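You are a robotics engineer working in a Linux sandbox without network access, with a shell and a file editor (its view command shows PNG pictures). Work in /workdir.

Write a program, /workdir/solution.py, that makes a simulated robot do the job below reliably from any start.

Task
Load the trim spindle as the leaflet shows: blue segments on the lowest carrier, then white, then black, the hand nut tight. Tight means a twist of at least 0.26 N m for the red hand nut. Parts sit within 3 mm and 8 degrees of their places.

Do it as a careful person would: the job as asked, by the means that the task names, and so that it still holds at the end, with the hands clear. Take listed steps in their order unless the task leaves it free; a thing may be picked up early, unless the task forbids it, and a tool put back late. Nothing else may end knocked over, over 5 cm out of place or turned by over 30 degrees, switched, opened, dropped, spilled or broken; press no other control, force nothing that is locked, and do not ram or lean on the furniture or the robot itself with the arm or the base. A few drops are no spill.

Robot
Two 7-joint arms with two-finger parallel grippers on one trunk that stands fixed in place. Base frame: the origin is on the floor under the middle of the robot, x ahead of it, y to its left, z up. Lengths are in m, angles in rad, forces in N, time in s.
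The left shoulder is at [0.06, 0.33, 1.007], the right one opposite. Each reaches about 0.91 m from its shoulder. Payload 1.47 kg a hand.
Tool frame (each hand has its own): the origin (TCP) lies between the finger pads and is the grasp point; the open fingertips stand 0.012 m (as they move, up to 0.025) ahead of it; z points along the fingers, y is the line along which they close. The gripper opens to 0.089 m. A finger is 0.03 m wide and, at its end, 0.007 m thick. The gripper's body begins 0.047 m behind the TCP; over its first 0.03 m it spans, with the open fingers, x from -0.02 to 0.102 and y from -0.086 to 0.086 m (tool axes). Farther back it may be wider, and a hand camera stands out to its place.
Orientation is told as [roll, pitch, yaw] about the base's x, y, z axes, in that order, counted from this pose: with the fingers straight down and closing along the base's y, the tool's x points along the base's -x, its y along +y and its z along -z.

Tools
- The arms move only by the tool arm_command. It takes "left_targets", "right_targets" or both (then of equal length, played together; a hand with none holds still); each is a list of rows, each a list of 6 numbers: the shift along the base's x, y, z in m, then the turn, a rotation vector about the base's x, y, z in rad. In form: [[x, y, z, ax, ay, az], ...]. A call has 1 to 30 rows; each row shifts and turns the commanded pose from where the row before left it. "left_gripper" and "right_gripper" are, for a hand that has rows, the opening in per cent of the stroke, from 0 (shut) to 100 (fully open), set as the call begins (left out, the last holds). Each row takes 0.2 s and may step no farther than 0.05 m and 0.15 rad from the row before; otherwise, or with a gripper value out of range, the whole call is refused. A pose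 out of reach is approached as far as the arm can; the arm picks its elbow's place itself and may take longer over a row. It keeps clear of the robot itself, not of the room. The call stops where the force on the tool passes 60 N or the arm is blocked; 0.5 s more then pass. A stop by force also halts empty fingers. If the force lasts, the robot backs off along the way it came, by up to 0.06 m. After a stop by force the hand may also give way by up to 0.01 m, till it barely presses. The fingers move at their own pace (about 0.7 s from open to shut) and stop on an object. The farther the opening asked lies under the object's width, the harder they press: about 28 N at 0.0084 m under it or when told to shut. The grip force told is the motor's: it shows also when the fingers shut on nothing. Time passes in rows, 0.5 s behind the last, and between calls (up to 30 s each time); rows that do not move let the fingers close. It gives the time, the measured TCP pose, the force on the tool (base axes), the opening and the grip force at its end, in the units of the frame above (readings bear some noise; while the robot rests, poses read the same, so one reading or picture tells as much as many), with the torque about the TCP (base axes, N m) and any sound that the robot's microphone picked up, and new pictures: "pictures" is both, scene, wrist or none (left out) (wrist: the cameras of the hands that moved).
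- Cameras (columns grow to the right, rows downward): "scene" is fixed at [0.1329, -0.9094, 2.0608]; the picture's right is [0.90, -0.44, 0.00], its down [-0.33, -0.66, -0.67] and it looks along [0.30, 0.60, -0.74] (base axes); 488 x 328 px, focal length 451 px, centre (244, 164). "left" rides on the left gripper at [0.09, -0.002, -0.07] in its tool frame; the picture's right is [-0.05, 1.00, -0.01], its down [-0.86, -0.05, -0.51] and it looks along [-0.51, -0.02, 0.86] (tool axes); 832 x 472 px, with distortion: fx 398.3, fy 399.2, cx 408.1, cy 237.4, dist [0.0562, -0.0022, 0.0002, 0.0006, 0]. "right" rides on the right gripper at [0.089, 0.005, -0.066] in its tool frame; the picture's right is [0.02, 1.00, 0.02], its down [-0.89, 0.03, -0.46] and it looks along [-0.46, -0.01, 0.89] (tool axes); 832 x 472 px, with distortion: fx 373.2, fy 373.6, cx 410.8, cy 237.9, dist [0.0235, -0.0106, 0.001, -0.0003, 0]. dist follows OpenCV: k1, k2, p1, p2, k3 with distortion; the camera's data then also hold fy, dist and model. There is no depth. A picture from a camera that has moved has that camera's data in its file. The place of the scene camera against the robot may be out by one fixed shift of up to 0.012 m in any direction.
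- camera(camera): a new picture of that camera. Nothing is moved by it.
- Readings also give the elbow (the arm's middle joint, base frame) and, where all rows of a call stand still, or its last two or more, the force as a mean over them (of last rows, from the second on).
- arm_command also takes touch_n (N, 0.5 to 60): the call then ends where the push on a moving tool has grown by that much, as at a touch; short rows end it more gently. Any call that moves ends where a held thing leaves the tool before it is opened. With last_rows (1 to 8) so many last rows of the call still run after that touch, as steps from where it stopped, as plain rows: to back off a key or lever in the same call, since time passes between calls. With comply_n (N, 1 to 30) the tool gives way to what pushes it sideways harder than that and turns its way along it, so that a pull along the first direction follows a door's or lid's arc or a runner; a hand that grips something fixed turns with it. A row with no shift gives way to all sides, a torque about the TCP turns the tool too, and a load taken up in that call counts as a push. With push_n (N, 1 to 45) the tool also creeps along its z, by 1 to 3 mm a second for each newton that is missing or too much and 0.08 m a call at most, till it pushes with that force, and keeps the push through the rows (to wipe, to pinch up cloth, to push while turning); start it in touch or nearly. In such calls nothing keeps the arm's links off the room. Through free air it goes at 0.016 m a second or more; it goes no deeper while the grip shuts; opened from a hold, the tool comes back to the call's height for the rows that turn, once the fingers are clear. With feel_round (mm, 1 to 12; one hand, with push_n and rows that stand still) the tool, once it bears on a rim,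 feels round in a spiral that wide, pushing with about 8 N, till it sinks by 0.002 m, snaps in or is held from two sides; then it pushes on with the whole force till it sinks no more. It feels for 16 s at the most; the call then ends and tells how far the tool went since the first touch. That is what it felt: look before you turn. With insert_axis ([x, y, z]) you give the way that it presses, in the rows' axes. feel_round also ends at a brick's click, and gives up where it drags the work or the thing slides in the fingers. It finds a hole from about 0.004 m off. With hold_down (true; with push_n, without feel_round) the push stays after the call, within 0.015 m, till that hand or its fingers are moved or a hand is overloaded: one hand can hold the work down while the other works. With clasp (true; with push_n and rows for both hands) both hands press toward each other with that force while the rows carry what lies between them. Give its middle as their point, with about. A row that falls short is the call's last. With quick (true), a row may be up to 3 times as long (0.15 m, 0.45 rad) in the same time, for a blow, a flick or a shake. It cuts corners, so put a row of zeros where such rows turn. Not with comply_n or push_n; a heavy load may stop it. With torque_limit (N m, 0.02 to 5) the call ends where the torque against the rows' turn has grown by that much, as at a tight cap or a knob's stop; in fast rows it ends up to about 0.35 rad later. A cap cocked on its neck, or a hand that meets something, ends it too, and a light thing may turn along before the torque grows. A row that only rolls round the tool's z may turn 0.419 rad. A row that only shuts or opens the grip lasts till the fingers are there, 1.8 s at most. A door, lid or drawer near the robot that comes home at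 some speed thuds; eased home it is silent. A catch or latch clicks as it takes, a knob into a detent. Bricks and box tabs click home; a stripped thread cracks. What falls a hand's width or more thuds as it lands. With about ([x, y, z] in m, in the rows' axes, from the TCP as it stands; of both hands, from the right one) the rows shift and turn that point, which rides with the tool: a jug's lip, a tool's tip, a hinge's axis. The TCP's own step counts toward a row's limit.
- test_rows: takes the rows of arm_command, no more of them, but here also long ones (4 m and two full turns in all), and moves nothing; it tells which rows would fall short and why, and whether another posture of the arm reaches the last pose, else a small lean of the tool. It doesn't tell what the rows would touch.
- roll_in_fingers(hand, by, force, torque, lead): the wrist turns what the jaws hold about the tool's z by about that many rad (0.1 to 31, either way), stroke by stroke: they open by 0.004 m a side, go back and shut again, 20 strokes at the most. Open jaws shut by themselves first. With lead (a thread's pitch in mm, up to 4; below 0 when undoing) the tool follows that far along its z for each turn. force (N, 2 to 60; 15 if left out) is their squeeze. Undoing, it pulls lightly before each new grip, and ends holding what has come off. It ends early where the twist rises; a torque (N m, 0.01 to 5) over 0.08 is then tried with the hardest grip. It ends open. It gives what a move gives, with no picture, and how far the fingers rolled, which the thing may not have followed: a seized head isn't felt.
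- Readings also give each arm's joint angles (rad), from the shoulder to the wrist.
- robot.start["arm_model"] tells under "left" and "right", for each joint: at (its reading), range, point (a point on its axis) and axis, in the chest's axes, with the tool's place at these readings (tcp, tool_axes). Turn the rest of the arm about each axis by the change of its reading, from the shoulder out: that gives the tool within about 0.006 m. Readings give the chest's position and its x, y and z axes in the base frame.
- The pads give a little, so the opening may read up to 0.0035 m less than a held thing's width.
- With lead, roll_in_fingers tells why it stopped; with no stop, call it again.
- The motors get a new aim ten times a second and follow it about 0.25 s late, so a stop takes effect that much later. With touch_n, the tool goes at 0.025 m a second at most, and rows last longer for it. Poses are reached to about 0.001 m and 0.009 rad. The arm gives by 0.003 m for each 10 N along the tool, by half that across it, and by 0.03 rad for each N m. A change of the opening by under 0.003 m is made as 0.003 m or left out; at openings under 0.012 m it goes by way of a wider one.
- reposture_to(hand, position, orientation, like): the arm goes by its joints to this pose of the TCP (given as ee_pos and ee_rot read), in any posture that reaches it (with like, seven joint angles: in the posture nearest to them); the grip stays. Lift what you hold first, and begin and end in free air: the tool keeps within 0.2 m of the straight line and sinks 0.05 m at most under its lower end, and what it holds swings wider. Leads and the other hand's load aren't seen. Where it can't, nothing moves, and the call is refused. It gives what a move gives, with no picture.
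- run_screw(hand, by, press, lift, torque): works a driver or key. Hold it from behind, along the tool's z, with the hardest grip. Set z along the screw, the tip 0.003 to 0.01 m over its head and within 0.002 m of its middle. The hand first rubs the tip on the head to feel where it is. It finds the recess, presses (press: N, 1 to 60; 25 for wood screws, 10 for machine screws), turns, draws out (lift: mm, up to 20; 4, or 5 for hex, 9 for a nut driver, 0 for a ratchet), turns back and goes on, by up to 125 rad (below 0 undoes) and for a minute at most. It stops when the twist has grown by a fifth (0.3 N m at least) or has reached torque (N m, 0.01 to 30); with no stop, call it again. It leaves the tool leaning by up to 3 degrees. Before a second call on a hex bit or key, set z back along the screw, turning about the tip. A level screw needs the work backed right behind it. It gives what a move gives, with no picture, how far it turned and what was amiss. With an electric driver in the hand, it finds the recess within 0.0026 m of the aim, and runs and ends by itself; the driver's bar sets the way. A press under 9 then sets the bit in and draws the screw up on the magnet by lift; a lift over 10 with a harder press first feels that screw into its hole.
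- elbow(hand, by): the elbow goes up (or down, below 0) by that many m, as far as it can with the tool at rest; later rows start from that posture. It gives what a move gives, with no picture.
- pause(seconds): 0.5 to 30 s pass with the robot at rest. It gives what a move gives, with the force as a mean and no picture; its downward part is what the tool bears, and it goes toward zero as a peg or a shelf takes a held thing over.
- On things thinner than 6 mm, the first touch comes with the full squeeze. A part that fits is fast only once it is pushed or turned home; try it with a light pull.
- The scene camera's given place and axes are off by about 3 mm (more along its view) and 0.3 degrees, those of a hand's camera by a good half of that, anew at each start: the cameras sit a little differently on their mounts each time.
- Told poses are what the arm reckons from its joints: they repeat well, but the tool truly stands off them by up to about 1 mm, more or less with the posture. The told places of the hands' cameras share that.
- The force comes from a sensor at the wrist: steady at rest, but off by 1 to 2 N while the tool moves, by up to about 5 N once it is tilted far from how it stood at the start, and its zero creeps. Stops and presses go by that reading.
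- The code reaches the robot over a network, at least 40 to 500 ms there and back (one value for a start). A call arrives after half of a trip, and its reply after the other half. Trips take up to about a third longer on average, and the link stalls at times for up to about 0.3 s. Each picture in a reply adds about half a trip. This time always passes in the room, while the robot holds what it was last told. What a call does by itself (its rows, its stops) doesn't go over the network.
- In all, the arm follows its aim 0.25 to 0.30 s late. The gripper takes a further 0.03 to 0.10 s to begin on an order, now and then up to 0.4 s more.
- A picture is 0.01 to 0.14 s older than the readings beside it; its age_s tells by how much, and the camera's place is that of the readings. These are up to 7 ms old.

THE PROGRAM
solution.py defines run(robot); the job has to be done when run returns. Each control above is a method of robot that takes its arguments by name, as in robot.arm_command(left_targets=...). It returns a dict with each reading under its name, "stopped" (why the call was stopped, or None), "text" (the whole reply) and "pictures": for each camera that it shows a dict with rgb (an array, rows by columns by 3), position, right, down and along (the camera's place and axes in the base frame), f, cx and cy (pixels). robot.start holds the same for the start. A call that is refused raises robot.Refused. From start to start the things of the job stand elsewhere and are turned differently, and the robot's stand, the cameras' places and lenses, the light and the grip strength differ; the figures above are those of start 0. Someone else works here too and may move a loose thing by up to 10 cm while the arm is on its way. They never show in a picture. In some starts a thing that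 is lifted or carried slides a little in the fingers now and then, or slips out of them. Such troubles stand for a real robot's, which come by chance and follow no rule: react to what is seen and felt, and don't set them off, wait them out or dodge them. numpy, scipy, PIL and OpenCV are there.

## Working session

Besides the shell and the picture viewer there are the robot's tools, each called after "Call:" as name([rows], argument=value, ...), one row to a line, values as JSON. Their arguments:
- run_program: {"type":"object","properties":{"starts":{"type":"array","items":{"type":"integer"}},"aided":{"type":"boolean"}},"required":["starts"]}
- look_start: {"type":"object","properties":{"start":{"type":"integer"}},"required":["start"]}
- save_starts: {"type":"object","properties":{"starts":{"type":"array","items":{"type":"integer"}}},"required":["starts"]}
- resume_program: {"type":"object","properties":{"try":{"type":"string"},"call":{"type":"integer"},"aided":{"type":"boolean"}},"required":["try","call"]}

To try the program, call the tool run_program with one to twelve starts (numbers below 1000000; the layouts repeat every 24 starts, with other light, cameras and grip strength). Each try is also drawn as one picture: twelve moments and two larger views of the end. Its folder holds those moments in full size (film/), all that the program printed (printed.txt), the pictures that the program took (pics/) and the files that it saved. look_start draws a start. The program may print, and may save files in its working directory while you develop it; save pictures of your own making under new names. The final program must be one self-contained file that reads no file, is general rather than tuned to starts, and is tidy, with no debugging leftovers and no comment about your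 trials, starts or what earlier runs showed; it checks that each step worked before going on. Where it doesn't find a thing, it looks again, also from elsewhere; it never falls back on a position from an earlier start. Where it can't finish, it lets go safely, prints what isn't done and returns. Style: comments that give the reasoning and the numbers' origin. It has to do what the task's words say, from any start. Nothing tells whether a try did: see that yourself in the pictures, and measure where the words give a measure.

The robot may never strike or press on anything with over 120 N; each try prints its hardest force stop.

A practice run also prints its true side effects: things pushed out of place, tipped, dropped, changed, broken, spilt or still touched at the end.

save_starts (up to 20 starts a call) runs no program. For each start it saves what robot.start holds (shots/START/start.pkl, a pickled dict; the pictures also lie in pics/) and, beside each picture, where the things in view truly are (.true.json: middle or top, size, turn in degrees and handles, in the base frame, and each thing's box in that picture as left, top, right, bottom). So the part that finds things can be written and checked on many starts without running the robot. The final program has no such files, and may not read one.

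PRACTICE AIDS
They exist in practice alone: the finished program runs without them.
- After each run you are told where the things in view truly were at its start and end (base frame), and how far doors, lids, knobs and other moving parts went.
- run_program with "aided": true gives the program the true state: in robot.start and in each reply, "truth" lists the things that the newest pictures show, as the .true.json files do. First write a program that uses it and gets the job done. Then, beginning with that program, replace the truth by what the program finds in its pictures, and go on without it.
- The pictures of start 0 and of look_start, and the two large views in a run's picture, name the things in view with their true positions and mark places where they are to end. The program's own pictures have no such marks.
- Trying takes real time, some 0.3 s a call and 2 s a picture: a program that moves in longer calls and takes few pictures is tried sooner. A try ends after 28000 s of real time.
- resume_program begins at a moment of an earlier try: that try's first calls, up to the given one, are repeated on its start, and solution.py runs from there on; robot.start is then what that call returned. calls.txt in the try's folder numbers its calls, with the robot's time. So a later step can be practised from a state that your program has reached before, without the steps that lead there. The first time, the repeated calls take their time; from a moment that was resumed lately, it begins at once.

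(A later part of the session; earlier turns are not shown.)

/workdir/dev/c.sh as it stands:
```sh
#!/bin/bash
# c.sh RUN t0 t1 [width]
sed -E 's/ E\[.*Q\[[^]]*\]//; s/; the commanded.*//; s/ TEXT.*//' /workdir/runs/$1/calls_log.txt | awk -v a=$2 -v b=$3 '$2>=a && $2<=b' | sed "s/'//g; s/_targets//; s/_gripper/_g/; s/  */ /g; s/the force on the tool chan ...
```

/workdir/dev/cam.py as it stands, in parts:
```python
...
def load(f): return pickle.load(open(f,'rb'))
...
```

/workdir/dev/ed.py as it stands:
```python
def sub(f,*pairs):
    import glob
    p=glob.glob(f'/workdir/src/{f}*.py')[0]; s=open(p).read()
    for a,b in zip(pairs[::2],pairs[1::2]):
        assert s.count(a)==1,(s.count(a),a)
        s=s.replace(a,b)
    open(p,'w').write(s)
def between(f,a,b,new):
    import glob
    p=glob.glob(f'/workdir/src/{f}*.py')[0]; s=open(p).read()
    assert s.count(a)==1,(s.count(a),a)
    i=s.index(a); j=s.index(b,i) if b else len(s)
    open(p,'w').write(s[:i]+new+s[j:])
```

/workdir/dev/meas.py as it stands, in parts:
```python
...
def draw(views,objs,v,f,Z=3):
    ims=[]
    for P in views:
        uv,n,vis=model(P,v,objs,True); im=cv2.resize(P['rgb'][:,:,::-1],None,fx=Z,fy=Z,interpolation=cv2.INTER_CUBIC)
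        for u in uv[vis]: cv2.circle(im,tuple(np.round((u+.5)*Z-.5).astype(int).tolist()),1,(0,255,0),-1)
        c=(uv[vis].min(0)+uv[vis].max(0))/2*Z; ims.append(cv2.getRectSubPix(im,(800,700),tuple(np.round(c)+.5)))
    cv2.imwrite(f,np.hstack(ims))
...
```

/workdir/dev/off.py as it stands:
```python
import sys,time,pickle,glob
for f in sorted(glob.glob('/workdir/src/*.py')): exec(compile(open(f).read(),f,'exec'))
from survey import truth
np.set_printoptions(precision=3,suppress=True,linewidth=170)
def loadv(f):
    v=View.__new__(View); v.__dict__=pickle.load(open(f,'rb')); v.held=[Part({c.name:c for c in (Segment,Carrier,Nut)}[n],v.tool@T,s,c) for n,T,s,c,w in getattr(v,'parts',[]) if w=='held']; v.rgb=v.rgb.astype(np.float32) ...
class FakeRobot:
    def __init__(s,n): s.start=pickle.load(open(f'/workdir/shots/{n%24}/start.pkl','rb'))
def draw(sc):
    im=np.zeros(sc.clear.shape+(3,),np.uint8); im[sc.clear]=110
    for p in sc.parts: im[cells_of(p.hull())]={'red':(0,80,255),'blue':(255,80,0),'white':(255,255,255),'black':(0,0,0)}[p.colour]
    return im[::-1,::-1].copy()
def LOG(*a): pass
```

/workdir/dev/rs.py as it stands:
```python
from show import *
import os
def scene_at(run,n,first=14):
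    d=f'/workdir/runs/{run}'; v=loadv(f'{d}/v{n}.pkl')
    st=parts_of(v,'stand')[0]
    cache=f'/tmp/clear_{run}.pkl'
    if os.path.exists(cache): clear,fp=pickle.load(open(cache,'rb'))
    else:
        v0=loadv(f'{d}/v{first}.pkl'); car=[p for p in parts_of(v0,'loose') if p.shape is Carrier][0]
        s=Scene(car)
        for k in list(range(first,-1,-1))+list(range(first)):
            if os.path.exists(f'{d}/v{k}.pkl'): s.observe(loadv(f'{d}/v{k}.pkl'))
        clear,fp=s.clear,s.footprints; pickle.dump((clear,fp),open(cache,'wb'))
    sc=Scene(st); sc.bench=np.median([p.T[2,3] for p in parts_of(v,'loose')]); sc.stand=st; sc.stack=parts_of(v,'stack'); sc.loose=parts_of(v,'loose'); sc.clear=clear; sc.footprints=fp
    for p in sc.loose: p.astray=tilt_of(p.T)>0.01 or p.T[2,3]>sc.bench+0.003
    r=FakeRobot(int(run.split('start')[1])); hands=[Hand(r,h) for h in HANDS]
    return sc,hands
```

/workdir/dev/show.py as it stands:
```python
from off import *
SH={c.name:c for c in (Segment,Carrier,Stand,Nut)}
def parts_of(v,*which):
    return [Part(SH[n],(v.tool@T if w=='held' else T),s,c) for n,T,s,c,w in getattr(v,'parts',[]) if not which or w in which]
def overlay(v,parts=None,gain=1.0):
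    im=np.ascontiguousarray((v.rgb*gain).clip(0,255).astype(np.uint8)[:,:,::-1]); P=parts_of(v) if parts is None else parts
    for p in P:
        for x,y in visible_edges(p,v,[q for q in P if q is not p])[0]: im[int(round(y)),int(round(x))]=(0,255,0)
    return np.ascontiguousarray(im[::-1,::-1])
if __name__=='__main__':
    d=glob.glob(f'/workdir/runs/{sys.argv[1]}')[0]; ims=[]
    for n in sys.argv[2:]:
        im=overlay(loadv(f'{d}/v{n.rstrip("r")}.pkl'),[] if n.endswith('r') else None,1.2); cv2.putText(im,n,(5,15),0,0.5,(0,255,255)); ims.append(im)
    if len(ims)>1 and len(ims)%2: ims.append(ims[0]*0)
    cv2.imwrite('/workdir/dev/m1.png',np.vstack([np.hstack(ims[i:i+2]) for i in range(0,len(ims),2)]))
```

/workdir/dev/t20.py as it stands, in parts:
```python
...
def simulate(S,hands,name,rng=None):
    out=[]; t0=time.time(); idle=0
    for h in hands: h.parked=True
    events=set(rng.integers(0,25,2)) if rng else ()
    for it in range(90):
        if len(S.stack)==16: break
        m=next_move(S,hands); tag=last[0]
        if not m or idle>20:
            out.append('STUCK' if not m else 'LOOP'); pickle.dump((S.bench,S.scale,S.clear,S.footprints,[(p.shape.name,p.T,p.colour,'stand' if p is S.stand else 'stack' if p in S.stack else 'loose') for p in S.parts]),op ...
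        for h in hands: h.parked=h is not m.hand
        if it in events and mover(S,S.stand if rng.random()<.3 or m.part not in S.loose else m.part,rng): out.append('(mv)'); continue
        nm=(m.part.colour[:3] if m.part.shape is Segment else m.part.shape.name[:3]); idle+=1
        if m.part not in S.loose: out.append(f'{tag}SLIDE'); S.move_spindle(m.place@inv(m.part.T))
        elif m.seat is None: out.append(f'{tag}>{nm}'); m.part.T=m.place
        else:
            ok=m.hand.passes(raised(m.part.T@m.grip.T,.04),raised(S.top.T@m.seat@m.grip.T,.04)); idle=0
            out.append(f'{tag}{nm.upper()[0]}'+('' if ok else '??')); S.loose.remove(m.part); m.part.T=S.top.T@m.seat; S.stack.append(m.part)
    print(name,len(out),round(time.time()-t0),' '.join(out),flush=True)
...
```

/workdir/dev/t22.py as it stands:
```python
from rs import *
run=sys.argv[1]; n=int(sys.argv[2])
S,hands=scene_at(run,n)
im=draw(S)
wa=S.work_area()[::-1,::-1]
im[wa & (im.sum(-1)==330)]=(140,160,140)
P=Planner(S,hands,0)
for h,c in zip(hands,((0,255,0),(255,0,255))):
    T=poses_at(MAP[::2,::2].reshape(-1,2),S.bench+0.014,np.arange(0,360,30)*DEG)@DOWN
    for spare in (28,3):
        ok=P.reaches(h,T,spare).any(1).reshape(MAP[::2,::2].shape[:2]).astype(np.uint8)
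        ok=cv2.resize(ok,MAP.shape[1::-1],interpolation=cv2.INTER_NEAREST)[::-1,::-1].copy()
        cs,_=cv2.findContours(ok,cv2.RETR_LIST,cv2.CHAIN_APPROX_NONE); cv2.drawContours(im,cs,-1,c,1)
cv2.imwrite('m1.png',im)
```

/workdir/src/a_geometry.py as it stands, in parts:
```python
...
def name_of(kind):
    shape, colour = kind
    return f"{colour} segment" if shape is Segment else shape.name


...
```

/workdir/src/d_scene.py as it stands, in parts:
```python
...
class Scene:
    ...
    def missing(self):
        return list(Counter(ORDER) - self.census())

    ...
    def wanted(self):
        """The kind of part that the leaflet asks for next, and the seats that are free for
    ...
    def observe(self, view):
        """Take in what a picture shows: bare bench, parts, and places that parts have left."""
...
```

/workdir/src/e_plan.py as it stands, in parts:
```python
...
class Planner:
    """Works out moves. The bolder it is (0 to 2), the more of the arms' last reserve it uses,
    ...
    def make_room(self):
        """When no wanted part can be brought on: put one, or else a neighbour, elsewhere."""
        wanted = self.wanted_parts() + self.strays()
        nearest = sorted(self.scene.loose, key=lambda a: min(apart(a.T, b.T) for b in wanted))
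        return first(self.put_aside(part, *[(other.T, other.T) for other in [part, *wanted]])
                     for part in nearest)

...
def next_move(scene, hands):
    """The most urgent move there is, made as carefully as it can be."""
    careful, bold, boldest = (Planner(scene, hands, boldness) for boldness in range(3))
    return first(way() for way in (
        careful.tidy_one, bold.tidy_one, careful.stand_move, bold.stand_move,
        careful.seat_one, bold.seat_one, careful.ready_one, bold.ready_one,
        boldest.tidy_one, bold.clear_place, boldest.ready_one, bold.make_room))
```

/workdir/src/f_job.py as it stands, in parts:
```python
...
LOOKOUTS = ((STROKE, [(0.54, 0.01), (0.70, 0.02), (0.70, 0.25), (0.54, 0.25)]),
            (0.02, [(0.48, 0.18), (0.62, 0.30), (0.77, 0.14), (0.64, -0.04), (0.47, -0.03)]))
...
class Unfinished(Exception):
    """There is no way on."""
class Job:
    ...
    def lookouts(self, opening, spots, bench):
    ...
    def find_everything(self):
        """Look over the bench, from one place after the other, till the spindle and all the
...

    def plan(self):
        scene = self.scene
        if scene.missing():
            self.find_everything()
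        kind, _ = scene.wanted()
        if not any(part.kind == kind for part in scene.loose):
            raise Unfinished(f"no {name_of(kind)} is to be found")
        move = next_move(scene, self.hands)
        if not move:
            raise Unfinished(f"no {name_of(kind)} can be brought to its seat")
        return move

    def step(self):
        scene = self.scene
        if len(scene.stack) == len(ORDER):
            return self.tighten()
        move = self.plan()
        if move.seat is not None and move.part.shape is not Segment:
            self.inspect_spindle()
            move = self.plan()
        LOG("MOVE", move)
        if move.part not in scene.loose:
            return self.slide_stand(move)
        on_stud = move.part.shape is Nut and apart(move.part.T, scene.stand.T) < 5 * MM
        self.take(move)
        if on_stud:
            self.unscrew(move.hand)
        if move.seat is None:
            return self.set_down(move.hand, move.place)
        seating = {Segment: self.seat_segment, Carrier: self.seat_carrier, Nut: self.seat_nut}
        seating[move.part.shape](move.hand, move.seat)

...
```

```bash
cd /workdir/dev; cat hooks.py | head -60; cat > t23.py <<'E'
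from rs import *
ims=[]
for run in sys.argv[1:]:
    S,h=scene_at(run,14); im=cv2.resize(draw(S)[40:400],None,fx=.5,fy=.5,interpolation=cv2.INTER_AREA); cv2.putText(im,run,(2,12),0,.45,(0,255,0)); ims.append(im)
while len(ims)%4: ims.append(0*ims[0])
cv2.imwrite('m1.png',np.vstack([np.hstack(ims[i:i+4]) for i in range(0,len(ims),4)]))
E
echo 032_start48 032_start49 033_start50 033_start51 033_start52 033_start53 033_start54 033_start31 018_start8 018_start9 018_start10 030_start35 030_start36 033_start37 030_start38 030_start39 031_start40 033_start41 031_start42 031_start43 031_start44 032_start45 032_start46 031_start47 > lay24.txt; time OMP_NUM_THREADS=1 python t23.py $(cat lay24.txt)
```

```text
import pickle, time, traceback
np.set_printoptions(precision=2, suppress=True, linewidth=200)
_S = dict(n=0, job=None)
_log = open('log.txt', 'w')
def _fmt(a):
    if isinstance(a, np.ndarray) and a.shape == (4, 4):
        return f'{np.round(a[:3,3]*1e3,1)}mm {np.round(turn_of(a)/DEG,1)}deg'
    if isinstance(a, Move):
        g = a.grip
        return (f'{a.part} at {np.round(a.part.T[:2,3],3).tolist()} {yaw_of(a.part.T)/DEG:.0f} {a.hand.name} lean {g.lean/DEG:.0f} w {g.width*1e3:.0f} tw {g.twist/DEG:.0f} '
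                + ('SEAT' if a.seat is not None else f'-> {np.round(a.place[:2,3],3).tolist()} {yaw_of(a.place)/DEG:.0f}'))
    if isinstance(a, (float, np.floating)): return f'{a:.4g}'
    return str(a)[:150]
def LOG(*a):
    job = _S['job']; t = max(h.reading.get('clock', 0) for h in job.hands) if job else 0
    _log.write(f'{t:6.1f} v{_S["n"]-1} ' + ' '.join(map(_fmt, a)) + '\n'); _log.flush()
_look = Hand.look
def _look2(self):
    v = _look(self); d = dict(v.__dict__); d['rgb'] = d['rgb'].astype(np.float16); d['held'] = []
    sc = _S['job'].scene
    if sc: d['parts'] = [(p.shape.name, p.T, p.scale, p.colour, w) for w, ps in (('loose', sc.loose), ('stack', sc.stack), ('stand', [sc.stand]), ('held', [self.held])) for p in ps if p]
    d['truth'] = _S.get('truth')
    pickle.dump(d, open(f'v{_S["n"]}.pkl', 'wb')); _S['n'] += 1
    return v
Hand.look = _look2
_init = Job.__init__
def _init2(self, robot): _init(self, robot); _S['job'] = self
Job.__init__ = _init2
_print = print
def print(*a): LOG('PRINT', *a); _print(*a)
_calls = open('calls_log.txt', 'w')
class _Proxy:
    def __init__(s, r): s._r = r; s._n = 0
    def __getattr__(s, k):
        f = getattr(s._r, k)
        if k in ('start', 'Refused'): return f
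        def g(**kw):
            s._n += 1
            h = kw.get('hand') or kw.get('camera') or ('left' if 'left_targets' in kw else 'right')
            d = {a: (f'{len(b)}x{np.round(np.sum(b,0)*[1e3,1e3,1e3,57.3,57.3,57.3],1).tolist()}' if a.endswith('targets') else b) for a, b in kw.items() if a not in ('like','hand','position','orientation')}
            try: r = f(**kw)
            except Exception as e:
                _calls.write(f'{s._n} {k} {d} REFUSED {e}\n'); raise
            if k == 'camera': _S['truth'] = r.get('truth')
            else:
                _calls.write(f'{s._n} {r.get("clock")} {k[:3]} {d} -> {np.round(np.array(r[h+"_ee_pos"])*1e3,1)} {np.round(np.array(r[h+"_ee_rot"])*57.3,1)} F{r[h+"_force"]} T{r[h+"_wrist_torque"]} E{np.round(r[h+"_elbow"],2).tolist()} Q{np.round(r[h+"_joint angles"],2).tolist()} w{r[h+"_width"]} g{r[h+"_gripper_force"]} {r["stopped"] or ""}'
                             + (' TEXT ' + r['text'].replace('\n', ' | ') if 'push_n' in kw or k.startswith('roll') or 'thud' in r['text'] else '') + '\n'); _calls.flush()
            return r
        return g
_run = run
def run(robot): _run(_Proxy(robot))
Still running in the background as job /tmp/bash_jobs.1000/7e21b581324a (pid 6795).
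```

View /workdir/dev/m1.png

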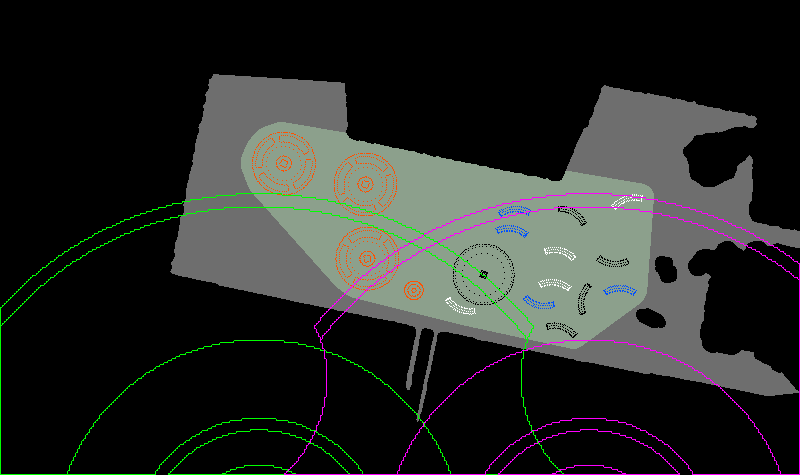

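View /workdir/dev/m1.png

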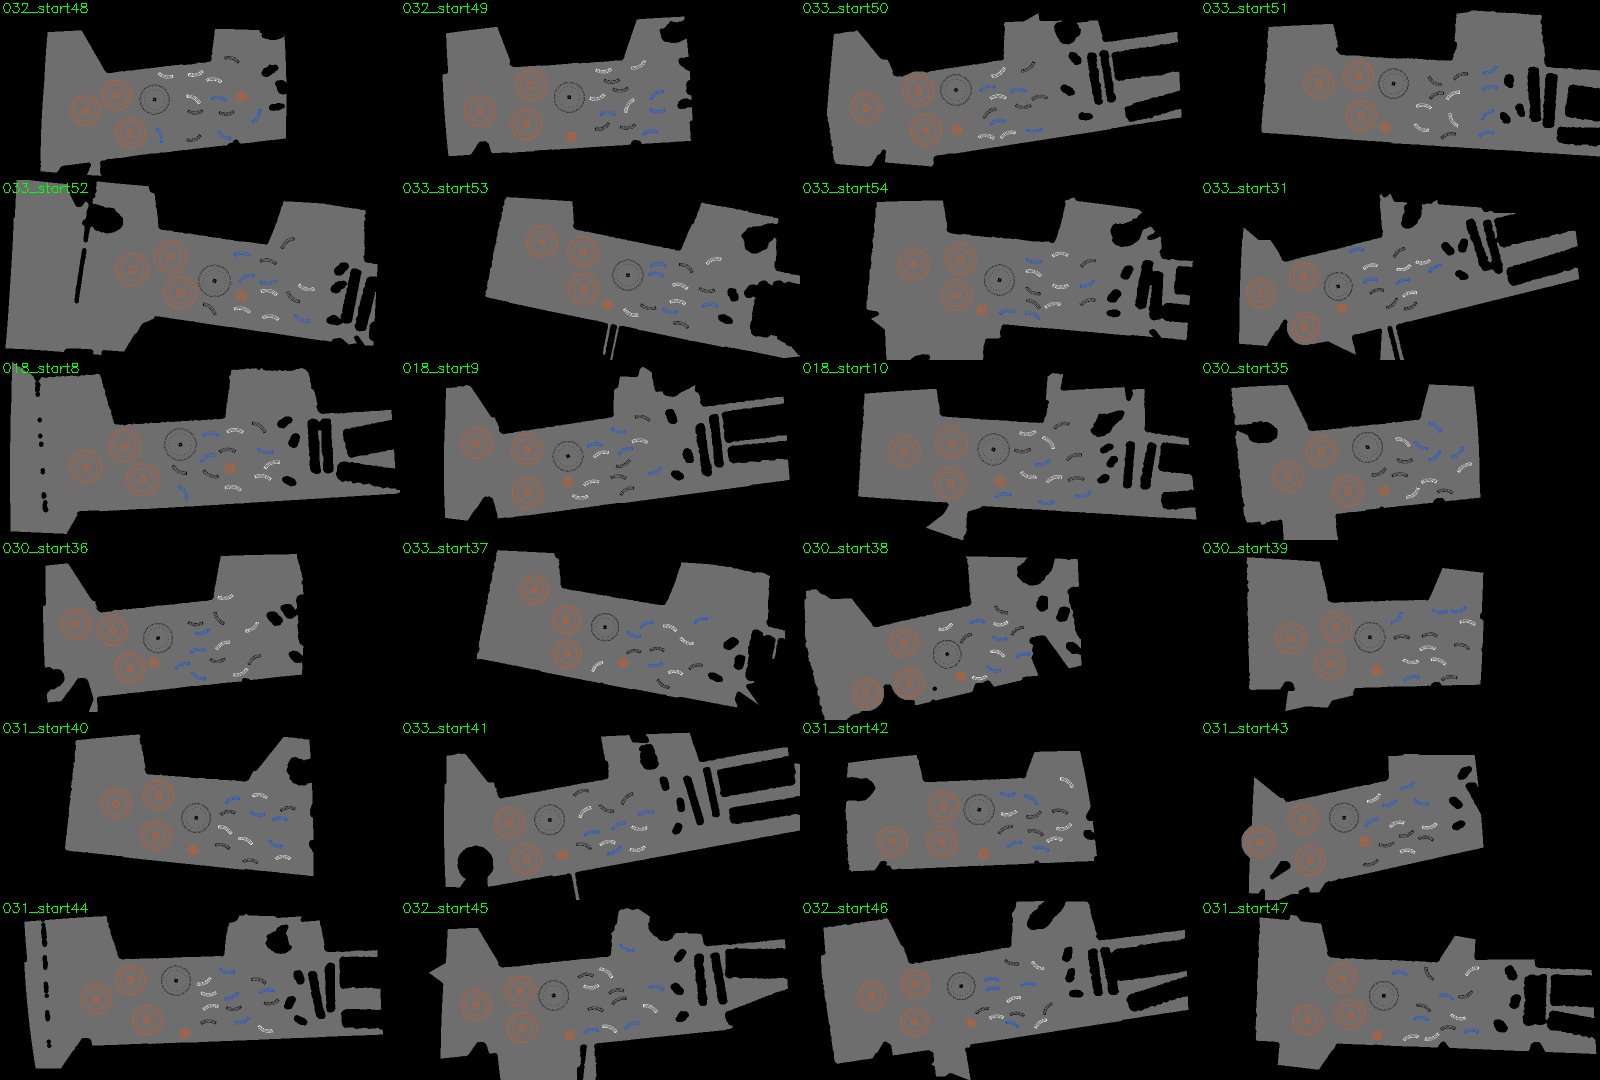

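```bash
cd /workdir/dev; sed -i 's/033_start41/020_start17/' lay24.txt; export OMP_NUM_THREADS=1; (python t20.py $(cat lay24.txt) > /tmp/s0.txt; python t20.py -s 1 $(cat lay24.txt) > /tmp/s1.txt) & (sleep 40; python t20.py -s 2 $(cat lay24.txt) > /tmp/s2.txt; python t20.py -s 3 $(cat lay24.txt) > /tmp/s3.txt); wait; cat /tmp/s0.txt; grep -hE "STUCK|LOOP|ROOM|CLR|\?\?|ERR|missing|!!" /tmp/s[123].txt
```

```text
032_start48_None 25 4 SSLIDE C B >blu B >blu B >blu B C W >whi W >whi W !>whi W C B B B !>bla B >nut N
032_start49_None 26 3 SSLIDE C !B >blu B >blu B >blu B C >whi W >whi W >whi W >whi W C B B >bla B >bla B N
033_start50_None 23 2 SSLIDE C B >blu B >blu B >blu B C W W W >whi W C B B >bla B >bla B !N
033_start51_None 25 4 S>nut SSLIDE C B !B >blu B >blu B C W >whi W >whi W >whi W >car C B B !B >bla B N
033_start52_None 27 5 S>bla SSLIDE C >blu B >blu B >blu B !>blu B C W W >whi W >whi W >car C B B !B >bla B >nut N
033_start53_None 28 7 S>bla SSLIDE CLR!>nut >car C !B >blu B >blu B >blu B >car C W !W !W >whi W >car C B B B >bla B >nut N
033_start54_None 25 4 S>blu SSLIDE C B B B >blu B C W >whi W >whi W >whi W >car C B !B >bla B >bla B N
033_start31_None 22 3 SSLIDE C B >blu B >blu B !>blu B C W W !W >whi W C B B !B >bla B !N
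018_start8_None 29 4 S>blu S>bla SSLIDE C B >blu B >blu B >blu B C W >whi W >whi W >whi W C B >bla B >bla B >bla B >nut N
018_start9_None 27 3 S>nut SSLIDE C >blu B >blu B >blu B >blu B C W >whi W >whi W >whi W >car C B B B >bla B N
018_start10_None 25 4 S>nut SSLIDE C B >blu B >blu B !>blu B C W !W >whi W >whi W C B !B >bla B >bla B N
030_start35_None 27 5 S>car S>bla SSLIDE C >blu B >blu B >blu B >blu B C W W >whi W >whi W C B B >bla B >bla B N
030_start36_None 24 4 S>nut SSLIDE C B B B >blu B C !W !W >whi W !>whi W >car C B !B >bla B >bla B N
033_start37_None 24 4 S>whi SSLIDE C B B >blu B >blu B >car C W W W >whi W >car C B B !B >bla B !N
030_start38_None 43 85 C !B >blu B >blu B >blu B C W W !W !>whi !W C >bla B >bla B >bla B ROOM!>nut ROOM!>nut ROOM!>nut ROOM!>nut ROOM!>nut ROOM!>nut ROOM!>nut ROOM!>nut ROOM!>nut ROOM!>nut ROOM!>nut ROOM!>nut ROOM!>nut ROOM!>nut ROOM!>nut ROOM!>nut ROOM!>nut ROOM!>nut ROOM!>nut ROOM!>nut ROOM!>nut LOOP
030_start39_None 24 3 SSLIDE C B >blu B >blu B >blu B C W !W >whi W >whi W C B !B >bla B >bla B N
031_start40_None 24 4 S>nut SSLIDE C B B >blu B >blu B C W W >whi W >whi W >car C B B !B >bla B N
020_start17_None 23 3 SSLIDE C B B >blu B >blu B C W W W >whi W C !B >bla B >bla B >bla B N
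031_start42_None 27 4 S>nut SSLIDE C B B >blu B >blu B C >whi W >whi W >whi W >whi W C B >bla B >bla B >bla B N
031_start43_None 20 2 SSLIDE C B >blu B >blu B >blu B C W W W !W C B B B B N
031_start44_None 27 4 S>nut SSLIDE C B >blu B >blu B >blu B C W >whi W >whi W >whi W !C B >bla B >bla B >bla B N
032_start45_None 24 4 SSLIDE C B !B >blu B !>blu B C W W >whi W >whi W C B >bla B >bla B >bla B !N
032_start46_None 27 5 SSLIDE C >blu B >blu B >blu B >blu B C W !W >whi W >whi W C B >bla B >bla B >bla B !>nut N
031_start47_None 24 6 SSLIDE C B !B >blu B !>blu B C W W >whi W >whi W !C B B >bla B >bla B !>nut N
030_start38_1 46 92 C !B >blu B >blu B >blu B C W W W !>whi W C >bla (mv) >bla B >bla B (mv) >bla B ROOM!>nut ROOM!>nut ROOM!>nut ROOM!>nut ROOM!>nut ROOM!>nut ROOM!>nut ROOM!>nut ROOM!>nut ROOM!>nut ROOM!>nut ROOM!>nut ROOM!>nut ROOM!>nut ROOM!>nut ROOM!>nut ROOM!>nut ROOM!>nut ROOM!>nut ROOM!>nut ROOM!>nut LOOP
030_start38_2 47 92 C !B >blu B >blu B >blu B C W W !W !>whi (mv) >whi (mv) >whi W C >bla B >bla B >bla B ROOM!>nut ROOM!>nut ROOM!>nut ROOM!>nut ROOM!>nut ROOM!>nut ROOM!>nut ROOM!>nut ROOM!>nut ROOM!>nut ROOM!>nut ROOM!>nut ROOM!>nut ROOM!>nut ROOM!>nut ROOM!>nut ROOM!>nut ROOM!>nut ROOM!>nut ROOM!>nut ROOM!>nut LOOP
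033_start53_3 32 10 S>bla SSLIDE CLR!>nut >car C !B >blu B (mv) >blu B !>blu !B >car C W !W !W >whi W (mv) >car C B >bla B >bla B >bla B >nut N
030_start38_3 45 91 C !B (mv) >blu B >blu B >blu B (mv) C W W W !>whi W C >bla B >bla B >bla B ROOM!>nut ROOM!>nut ROOM!>nut ROOM!>nut ROOM!>nut ROOM!>nut ROOM!>nut ROOM!>nut ROOM!>nut ROOM!>nut ROOM!>nut ROOM!>nut ROOM!>nut ROOM!>nut ROOM!>nut ROOM!>nut ROOM!>nut ROOM!>nut ROOM!>nut ROOM!>nut ROOM!>nut LOOP
```

```bash
cd /workdir/dev; export OMP_NUM_THREADS=1; cat ../runs/030_start38/printed.txt; grep -E "MOVE black" ../runs/030_start38/log.txt | cut -c1-150; python t22.py 030_start38 14
```

```text
Setback: the stand has been moved.
The spindle is loaded and its nut is tight.
 663.6 v64 MOVE black segment at [0.674, 0.185] 39 left lean 0 w 12 tw 0 -> [0.696, 0.162] -21
 685.0 v66 MOVE black segment at [0.695, 0.162] -22 left lean 0 w 59 tw 0 SEAT
 717.4 v69 MOVE black segment at [0.784, 0.045] 154 right lean 48 w 12 tw 0 -> [0.712, 0.066] -176
 744.2 v71 MOVE black segment at [0.712, 0.066] -177 left lean -9 w 59 tw 0 SEAT
 786.8 v74 MOVE black segment at [0.708, -0.02] 30 right lean 20 w 59 tw 0 -> [0.648, 0.002] 30
 813.6 v76 MOVE black segment at [0.649, 0.002] 30 left lean 0 w 59 tw 0 SEAT
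 855.0 v80 MOVE black segment at [0.662, -0.107] -9 right lean 0 w 59 tw 0 -> [0.648, -0.062] 111
 880.0 v82 MOVE black segment at [0.648, -0.063] 111 left lean -9 w 59 tw 0 SEAT
```

View /workdir/dev/m1.png

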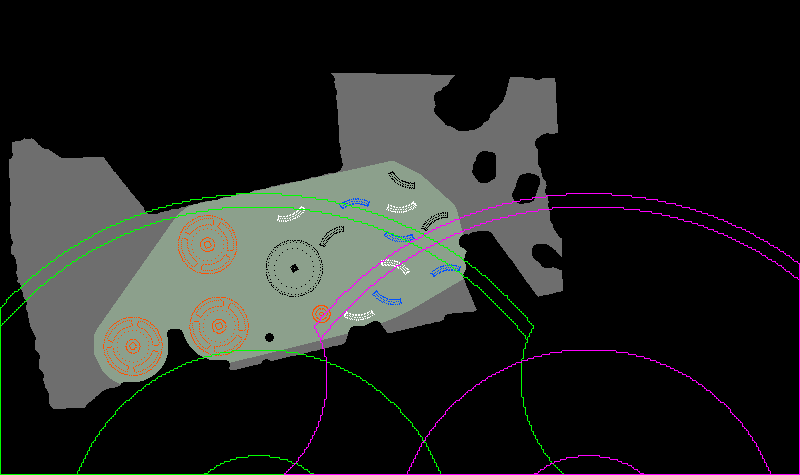

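```bash
cd /workdir/dev; export OMP_NUM_THREADS=1; cat > e1.py <<'E'
from ed import *
sub('e',
'''        boldest.tidy_one, bold.clear_place, boldest.ready_one, bold.make_room))''',
'''        boldest.tidy_one, bold.clear_place, boldest.ready_one))''')
between('f','    def plan(self):','    def step(self):','''    def look_for_wanted(self):
        scene = self.scene
        if scene.missing():
            self.find_everything()
        kind, _ = scene.wanted()
        if not any(part.kind == kind for part in scene.loose):
            raise Unfinished(f"no {name_of(kind)} is to be found")

    def plan(self):
        scene = self.scene
        self.look_for_wanted()
        if move := next_move(scene, self.hands):
            return move
        # What seems to be in the way may be bench that has not been seen well.
        for _, view in self.lookouts(*LOOKOUTS[-1], scene.bench):
            scene.observe(view)
        self.look_for_wanted()
        if move := next_move(scene, self.hands) or Planner(scene, self.hands, 1).make_room():
            return move
        raise Unfinished(f"no {name_of(scene.wanted()[0])} can be brought to its seat")

''')
E
python e1.py; sed -i 's/m=next_move(S,hands); tag/m=next_move(S,hands) or Planner(S,hands,1).make_room(); tag/' t20.py
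python - <<'E'
# give the offline map of this run the bench that the missing pictures showed
import pickle,numpy as np,cv2
c,fp=pickle.load(open('/tmp/clear_030_start38.pkl','rb'))
m=c[::-1,::-1].astype(np.uint8).copy(); cv2.fillPoly(m,[np.array([(440,225),(500,225),(530,280),(530,298),(440,318)])],1)
pickle.dump((m[::-1,::-1]>0,fp),open('/tmp/clear_030_start38.pkl','wb'))
E
(for s in 4 5 6; do python t20.py -s $s $(cat lay24.txt) > /tmp/s$s.txt; done) & (for s in 7 8 9; do python t20.py -s $s $(cat lay24.txt) > /tmp/s$s.txt; done); wait; cat /tmp/s[4-9].txt | wc -l; grep -hE "STUCK|LOOP|ROOM|CLR|\?\?|ERR|missing|!!" /tmp/s[4-9].txt
```

```text
144
031_start44_6 32 59 S>nut SSLIDE C B >blu B (mv) (mv) >blu B ROOM!>bla ROOM!>bla ROOM!>bla ROOM!>whi ROOM!>whi ROOM!>bla ROOM!>bla ROOM!>bla ROOM!>bla ROOM!>bla ROOM!>bla ROOM!>bla ROOM!>bla ROOM!>bla ROOM!>bla ROOM!>bla ROOM!>bla ROOM!>bla ROOM!>bla ROOM!>bla ROOM!>bla LOOP
033_start53_7 31 9 S>bla SSLIDE CLR!>nut (mv) S>whi SSLIDE C >blu B >blu (mv) >blu B >blu B >blu B >car C W W W !W >car C B B B >bla B N
033_start53_8 30 9 S>bla SSLIDE CLR!>nut >car C >blu B >blu B (mv) >blu B !>blu B >car C W W !W !W >car C B B (mv) >bla B >bla B N
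```

```bash
cd /workdir/dev; grep -n -B14 -A14 "doesn't go down" ../runs/033_start50/log.txt | cut -c1-200
```

```text
113- 666.4 v65 post 0.7043 [np.float64(-3.4), np.float64(-0.6)]
114- 666.4 v65 seated white segment 0.8047 [-0.2  0.7  1.1]mm [-0.  -0.6 -0.2]deg
115- 666.4 v65 seated white segment 0.7691 [-0.3 -0.3  0.8]mm [-0.1  0.8  0.5]deg
116- 666.4 v65 seated white segment 0.8134 [-0.5  0.1  0.5]mm [0.9 1.9 1.1]deg
117- 666.4 v65 seated white segment 0.7719 [-0.1 -0.5  0.8]mm [ 0.4  1.4 -0.8]deg
118- 666.4 v65 MOVE carrier at [0.636, 0.583] 38 left lean 0 w 31 tw 0 SEAT
119- 677.9 v66 way 34 0.3441 [ 59  59  59  59  59  59  59 126 142 190 190 190]
120- 698.2 v67 held carrier [0.66 0.61 0.61 0.35] [ 0.4 -0.   0.5]mm [-0.3 -0.1  0.1]deg
121- 698.2 v67 track 0.7185 [-0.1 -0.1  0.2]mm [0.  0.  0.3]deg
122- 703.0 v67 down carrier stopped in row 7 (left hand): the force on the tool changed by as much as was asked; the commanded pose now lies on the row's line, as far along as th [  1.7  -0.3 -26.7]mm
123- 706.2 v67 down carrier stopped in row 7 (left hand): the force on the tool changed by as much as was asked; the commanded pose now lies on the row's line, as far along as th [  1.4  -0.4 -27. ]mm
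124- 715.7 v67 down carrier stopped in row 2 (left hand): it sank and bears again, or is held from two sides; the commanded pose is now the measured one [  1.9   0.2 -23.8]mm [ 1.1 -0.5 -4.3]deg
125- 724.5 v67 down carrier stopped in row 2 (left hand): it sank and bears again, or is held from two sides; the commanded pose is now the measured one [  2.2   0.1 -18.4]mm [ 1.1 -1.6 -6.1]deg
126- 736.5 v67 down carrier stopped in row 2 (left hand): it sank and bears again, or is held from two sides; the commanded pose is now the measured one [  0.4  -0.8 -16.7]mm [  0.5  -0.9 -12.9]deg
127: 744.7 v67 PRINT Setback: the carrier doesn't go down the post.
128- 748.5 v67 way 23 0.0004536 [169  64  64  64  64  64  64  64]
129- 758.0 v68 held carrier [0.58 0.49 0.34 0.25] [-2.3  0.9  1.4]mm [-0.2  0.4 -4.7]deg
130- 770.2 v70 track 0.7946 [0. 0. 0.]mm [0.  0.  0.1]deg
131- 774.9 v71 track 0.7918 [-1.  -0.3 -0.1]mm [0.  0.  0.2]deg
132- 774.9 v71 post -0.5171 [np.float64(-2.9), np.float64(-0.1)]
133- 774.9 v71 seated white segment 0.7868 [-0.1  0.8  1. ]mm [ 0.2 -0.8 -0.2]deg
134- 774.9 v71 seated white segment 0.7401 [-0.3 -0.4  0.9]mm [-0.4  0.8  0.4]deg
135- 774.9 v71 seated white segment 0.8038 [-0.7 -0.1  0.8]mm [0.3 1.8 0.4]deg
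136- 774.9 v71 seated white segment 0.7578 [-0.1 -0.5  0.7]mm [ 0.5  1.2 -0.8]deg
137- 774.9 v71 MOVE carrier at [0.585, 0.386] 33 left lean 0 w 31 tw 0 SEAT
138- 785.3 v72 way 43 0.1568 [ 58  58 115 125 125 125 141 189 189 189 189 189 189 189 189]
139- 800.6 v73 held carrier [0.62 0.59 0.52 0.31] [ 0.5 -0.2  0.6]mm [-0.  -0.1  0. ]deg
140- 800.6 v73 track 0.7058 [ 0.7 -0.1  0.4]mm [0.  0.  0.4]deg
141- 805.0 v73 down carrier stopped in row 6 (left hand): the force on the tool changed by as much as was asked; the commanded pose now lies on the row's line, as far along as th [  0.2  -0.5 -27.7]mm
```

```bash
cd /workdir/dev; sh c.sh 033_start50 696 746 330; echo; sh c.sh 033_start50 799 830 300; sed -n 142,146p ../runs/033_start50/log.txt | cut -c1-220; grep -n "class Stand" -A28 ../src/a_geometry.py; grep -n "class Carrier" -A30 ../src/a_geometry.py
```

```text
298 698.2 arm {touch_n: 10, left: 7x[1.5, -62.6, 0.0, 0.0, -0.0, -1.3]} -> [644.6 240.6 922.6] [ 0. 0. -178.8] F[-0.9, 0.6, -1.1] T[-0.09, -0.13, -0.02] w0.0299 g28.0 
300 700.9 arm {touch_n: 6, left: 7x[-1.5, -0.3, -30.8, 0.2, 0.1, 0.5]} -> [642.8 241.2 891.7] [ 0. -0.1 -178.3] F[-1.0, 0.0, -1.1] T[-0.01, -0.15, -0.02] w0.0299 g27.9 
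301 703.0 arm {touch_n: 8, left: 10x[0.3, -0.9, -38.7, 0.2, -0.0, -0.0]} -> [644.9 240.6 881.6] [ -0.6 0.5 -177.8] F[1.5, -0.5, -1.0] T[-0.02, -0.24, 0.11] w0.0292 g25.5 row 7: touch
302 704.2 arm {touch_n: 10, left: 3x[-1.8, -0.3, 10.2, -0.4, 0.6, -0.6]} -> [641.1 240.4 891.8] [ 0.1 -0.4 -178.8] F[-0.9, 0.6, -1.1] T[-0.09, -0.14, -0.02] w0.0287 g24.6 
303 706.2 arm {touch_n: 12, left: 10x[2.0, -0.1, -38.8, 0.3, -0.3, 0.5]} -> [644.6 240.7 881.9] [ -0.4 -0.4 -178.3] F[-0.9, 0.2, -1.0] T[-0.03, -0.15, -0.03] w0.0287 g25.5 row 7: touch
304 715.7 arm {push_n: 8, feel_round: 3, insert_axis: [0, 0, -1], left: 2x[0.0, 0.0, 0.0, 0.0, 0.0, 0.0]} -> [645.1 240.1 878.7] [ -1.3 -0.5 -174. ] F[-0.7, 1.4, 0.6] T[-0.03, -0.15, 0.01] w0.0287 g24.6 row 2: it sank and bears again, or is held from two sides
305 724.5 arm {push_n: 8, feel_round: 3, insert_axis: [0, 0, -1], left: 2x[0.0, 0.0, 0.0, 0.0, 0.0, 0.0]} -> [645.4 240.2 873.3] [ -1.4 -1.6 -172.2] F[-0.5, 0.4, -0.3] T[0.01, -0.14, 0.0] w0.0287 g24.8 row 2: it sank and bears again, or is held from two sides
306 725.3 arm {left: 1x[0.0, 0.0, 2.0, 0.0, 0.0, 4.0]} -> [644.9 240.3 873.5] [ -1.4 -1.6 -168.8] F[-3.2, 1.0, -2.8] T[-0.05, -0.17, -0.39] w0.0287 g24.8 
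307 736.5 arm {push_n: 8, feel_round: 3, insert_axis: [0, 0, -1], left: 2x[0.0, 0.0, 0.0, 0.0, 0.0, 0.0]} -> [643.5 241.1 871.7] [ -0.8 -0.9 -165.4] F[-1.0, 0.9, -2.1] T[-0.1, -0.2, -0.15] w0.0287 g25.2 row 2: it sank and bears again, or is held from two sides
308 737.3 arm {left: 1x[0.0, 0.0, 2.0, 0.0, 0.0, -8.0]} -> [643.8 240.6 873.8] [ -0.8 -0.9 -173. ] F[-1.7, 0.2, -1.1] T[-0.02, -0.16, -0.02] w0.0287 g25.3 
309 744.7 arm {push_n: 8, feel_round: 3, insert_axis: [0, 0, -1], left: 2x[0.0, 0.0, 0.0, 0.0, 0.0, 0.0]} -> [643.2 241. 852.9] [ -0.6 -0.1 -173.3] F[-0.9, 0.2, 0.4] T[-0.04, -0.17, -0.01] w0.0287 g24.8 row 2: it sank and bears again, or is held from two sides
310 745.7 arm {left: 2x[0.0, 0.0, 49.3, -0.0, 0.0, 0.0]} -> [642.8 241.1 902.5] [ -0.6 -0.1 -173.3] F[-0.8, 0.5, -1.2] T[-0.06, -0.13, -0.03] w0.0287 g24.7 

329 800.6 arm {touch_n: 10, left: 15x[19.4, -48.5, 0.0, -0.0, 0.0, -0.5]} -> [644. 239.6 921.8] [ 0.4 0.3 121.4] F[-1.2, 0.7, -1.0] T[-0.11, -0.18, -0.02] w0.0313 g27.9 
331 803.2 arm {touch_n: 6, left: 7x[-1.3, 1.3, -30.6, 0.1, 0.1, 0.5]} -> [641.8 240.9 890.8] [ 0.1 -0.2 121.9] F[-1.4, 0.7, -0.8] T[-0.11, -0.21, -0.02] w0.0313 g27.9 
332 805.0 arm {touch_n: 8, left: 10x[0.9, -0.0, -38.4, -0.5, 0.0, -0.0]} -> [643.4 241.1 882.1] [ 0.4 0.2 121.9] F[-2.3, 1.0, -0.2] T[-0.11, -0.15, -0.03] w0.0313 g28.2 row 6: touch
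333 806.1 arm {touch_n: 10, left: 2x[-0.7, -0.2, 9.1, 0.1, 0.0, -0.0]} -> [642.3 240.6 891.6] [ 0.4 0.2 121.9] F[-1.5, 0.3, -1.6] T[-0.05, -0.21, -0.03] w0.0313 g27.7 
334 808.1 arm {touch_n: 12, left: 10x[0.4, 0.3, -39.2, 0.1, 0.0, -0.0]} -> [642.5 240.9 880.4] [ 0.4 0.2 121.9] F[-1.6, 0.7, -1.1] T[-0.09, -0.23, -0.02] w0.0313 g28.1 row 7: touch
335 816.4 arm {push_n: 8, feel_round: 3, insert_axis: [0, 0, -1], left: 2x[0.0, 0.0, 0.0, 0.0, 0.0, 0.0]} -> [640.9 241.6 853.5] [ -0.3 0.8 122.1] F[-0.4, 0.5, 0.1] T[-0.07, -0.19, -0.04] w0.0313 g27.6 row 2: it sank and bears again, or is held from two sides
336 817.5 arm {left_g: 44.25675675675676, left: 1x[0.0, 0.0, 0.0, 0.0, 0.0, 0.0]} -> [640.9 241.6 853.5] [ -0.3 0.8 122.1] F[-1.5, 0.6, 0.6] T[-0.09, -0.21, -0.03] w0.0396 g0.1 
337 818.5 arm {left: 2x[0.0, 0.0, 48.7, 0.0, 0.0, 0.0]} -> [640.1 241.5 902.1] [ -0.3 0.8 122.1] F[-1.2, 0.6, 0.0] T[-0.09, -0.18, -0.03] w0.0396 g0.0 
339 824.0 arm {left_g: 100.0, left: 19x[-19.3, -143.3, 0.1, -0.0, 1.1, 96.0]} -> [621.4 98.4 902.4] [ 0.3 0. -141.8] F[-1.2, 0.6, 0.3] T[-0.09, -0.17, -0.01] w0.0887 g0.0 
341 827.8 arm {left_g: 88.7180565537571, left: 8x[-0.5, -0.5, -121.7, 0.2, 0.2, 0.4]} -> [620.3 98.3 780.3] [ -0.4 0. -141.3] F[-1.0, 0.4, 0.7] T[-0.06, -0.15, -0.02] w0.0789 g0.0 
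342 829.4 arm {touch_n: 6, left: 5x[0.6, -0.4, -22.1, -0.3, -0.3, -0.1]} -> [621.2 97.4 758.9] [ 0.2 -0.1 -141.8] F[-1.5, 0.8, 0.2] T[-0.12, -0.22, -0.02] w0.0789 g0.1 
 808.1 v73 down carrier stopped in row 7 (left hand): the force on the tool changed by as much as was asked; the commanded pose now lies on the row's line, as far along as th [ -0.1   0.3 -26. ]mm [-0.   0.1 -0. ]deg
 816.4 v73 down carrier stopped in row 2 (left hand): it sank and bears again, or is held from two sides; the commanded pose is now the measured one [-1.6  1.1  0.9]mm [ 0.7  0.7 -0.2]deg
 818.5 v74 track 0.661 [-0.7  0.8 -0.2]mm [0.  0.  0.4]deg
 818.5 v74 seated carrier 0.6779 [ 0.  -0.1  0.1]mm [-0.4  0.1  0.1]deg
 818.5 v74 MOVE black segment at [0.617, 0.095] 38 left lean 0 w 65 tw 0 SEAT
196:class Stand:
197-    """A chamfered foot, a square post with a chamfered end, and an M8 stud."""
198-    name = "stand"
199-    radius, height, grip_width = 60.0, 126.0, 12.0
200-    outline_z, period = 12.0, QUARTER
201-    foot, shoulder = 16.0, 110.0
202-    rounds = [(3.8, 110, 125)]
203-    edges = np.vstack([arc(60, 0, 64), arc(60, 12, 80), arc(56, 16, 48), square(6, 16),
204-                       square(6, 108), square(4.1, 110), arc(3, 126, 10)]
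205-                      + [line((x, y, 8), (x, y, 120), 24) for x in (6, -6) for y in (6, -6)])
206-    skin = arc(42, 16, 24)[:, :3]
207-
208-    @staticmethod
209-    def inside(x, y, z):
210-        r = np.hypot(x, y)
211-        foot = (z < 16) & (r < np.interp(z, (12, 16), (60, 56)))
212-        post = (z < 110) & (np.maximum(abs(x), abs(y)) < np.interp(z, (108, 110), (6, 4.1)))
213-        stud = (z < 126) & (r < np.interp(z, (125, 126), (3.75, 3)))
214-        return (z > 0) & (foot | post | stud)
215-
216-
217-class Nut:
218-    """A faceted knob, taken as round, on a narrower collar."""
219-    name = "nut"
220-    radius, height, grip_width = 18.4, 20.0, 37.0
221-    outline_z, period = 20.0, None
222-    pitch = 1.25                        # M8
223-    rolls = (0, 55, 90, 180)            # on its collar, aslant, on its rim, on its head
224-    rounds = [(18.4, 9, 20)]
173:class Carrier:
174-    """A plate with four pockets, each a segment's band grown by its play, and a round hub
175-    with a square bore."""
176-    name = "carrier"
177-    radius, height, grip_width = 61.9, 32.0, 30.0
178-    outline_z, period = 6.1, QUARTER
179-    pocket, play = (44.45, 0, 3.1), 1.2     # where the origin of a seated segment lies
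180-    rolls = (0,)
181-    rounds = [(14.75, 6.1, 31.2)]
182-    edges = np.vstack([arc(61.9, 0, 72), arc(61.9, 6.1, 96), arc(14.6, 6.1, 24),
183-                       arc(14.95, 31.2, 32), square(6.4, 31.2),
184-                       fourfold(np.vstack([band(play, 3), band(play, 0)]) + (*pocket, 0, 0, 0))])
185-    skin = arc(34, 6.1, 24)[:, :3]
186-    core = skin * (1, 1, 0.5)
187-
188-    @staticmethod
189-    def inside(x, y, z):
190-        r, out, aside = np.hypot(x, y), np.maximum(abs(x), abs(y)), np.minimum(abs(x), abs(y))
191-        in_pocket = outside_band(out - Carrier.pocket[0], aside) < Carrier.play
192-        plate = (r < 61.9) & (z < np.where(in_pocket, 3.1, 6.1))
193-        return (z > 0) & (plate | (r < 14.55) & (z < 31.2)) & (out > 6.4)
194-
195-
196-class Stand:
197-    """A chamfered foot, a square post with a chamfered end, and an M8 stud."""
198-    name = "stand"
199-    radius, height, grip_width = 60.0, 126.0, 12.0
200-    outline_z, period = 12.0, QUARTER
201-    foot, shoulder = 16.0, 110.0
202-    rounds = [(3.8, 110, 125)]
203-    edges = np.vstack([arc(60, 0, 64), arc(60, 12, 80), arc(56, 16, 48), square(6, 16),
```

```bash
cd /workdir/dev; cat t17.py; OMP_NUM_THREADS=1 python show.py 033_start50 67 73
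```

```text
import glob,re,numpy as np
n=0
for f in sorted(glob.glob('/workdir/runs/0[23]*/log.txt')):
    L=open(f).read().splitlines(); sc=None; seq=[]; tier=0
    for i,l in enumerate(L):
        m=re.search(r' felt ([\d.]+) ([\d.]+)',l)
        if m: sc=float(m[2])
        m=re.search(r'post \S+ \[(.*)\]',l)
        if m: tier=len([x for x in m[1].split(',') if x.strip()])
        m=re.search(r'down carrier (.*?) \[([^\[]*?)\]mm \[(.*?)\]',l)
        if m:
            v=np.array((m[2]+' '+m[3]).split(),float); past=(94-32*tier)*sc+v[2]
            seq.append(('-' if m[1]=='None' else 'T' if 'changed' in m[1] else 'S')+f'{v[0]:.1f},{v[1]:.1f} up{-v[2]:.0f} past{past:.1f}')
        elif seq:
            n+=1
            if len(seq)>1: print(f.split('/')[3],tier,sc,seq)
            seq=[]
print(n)
```

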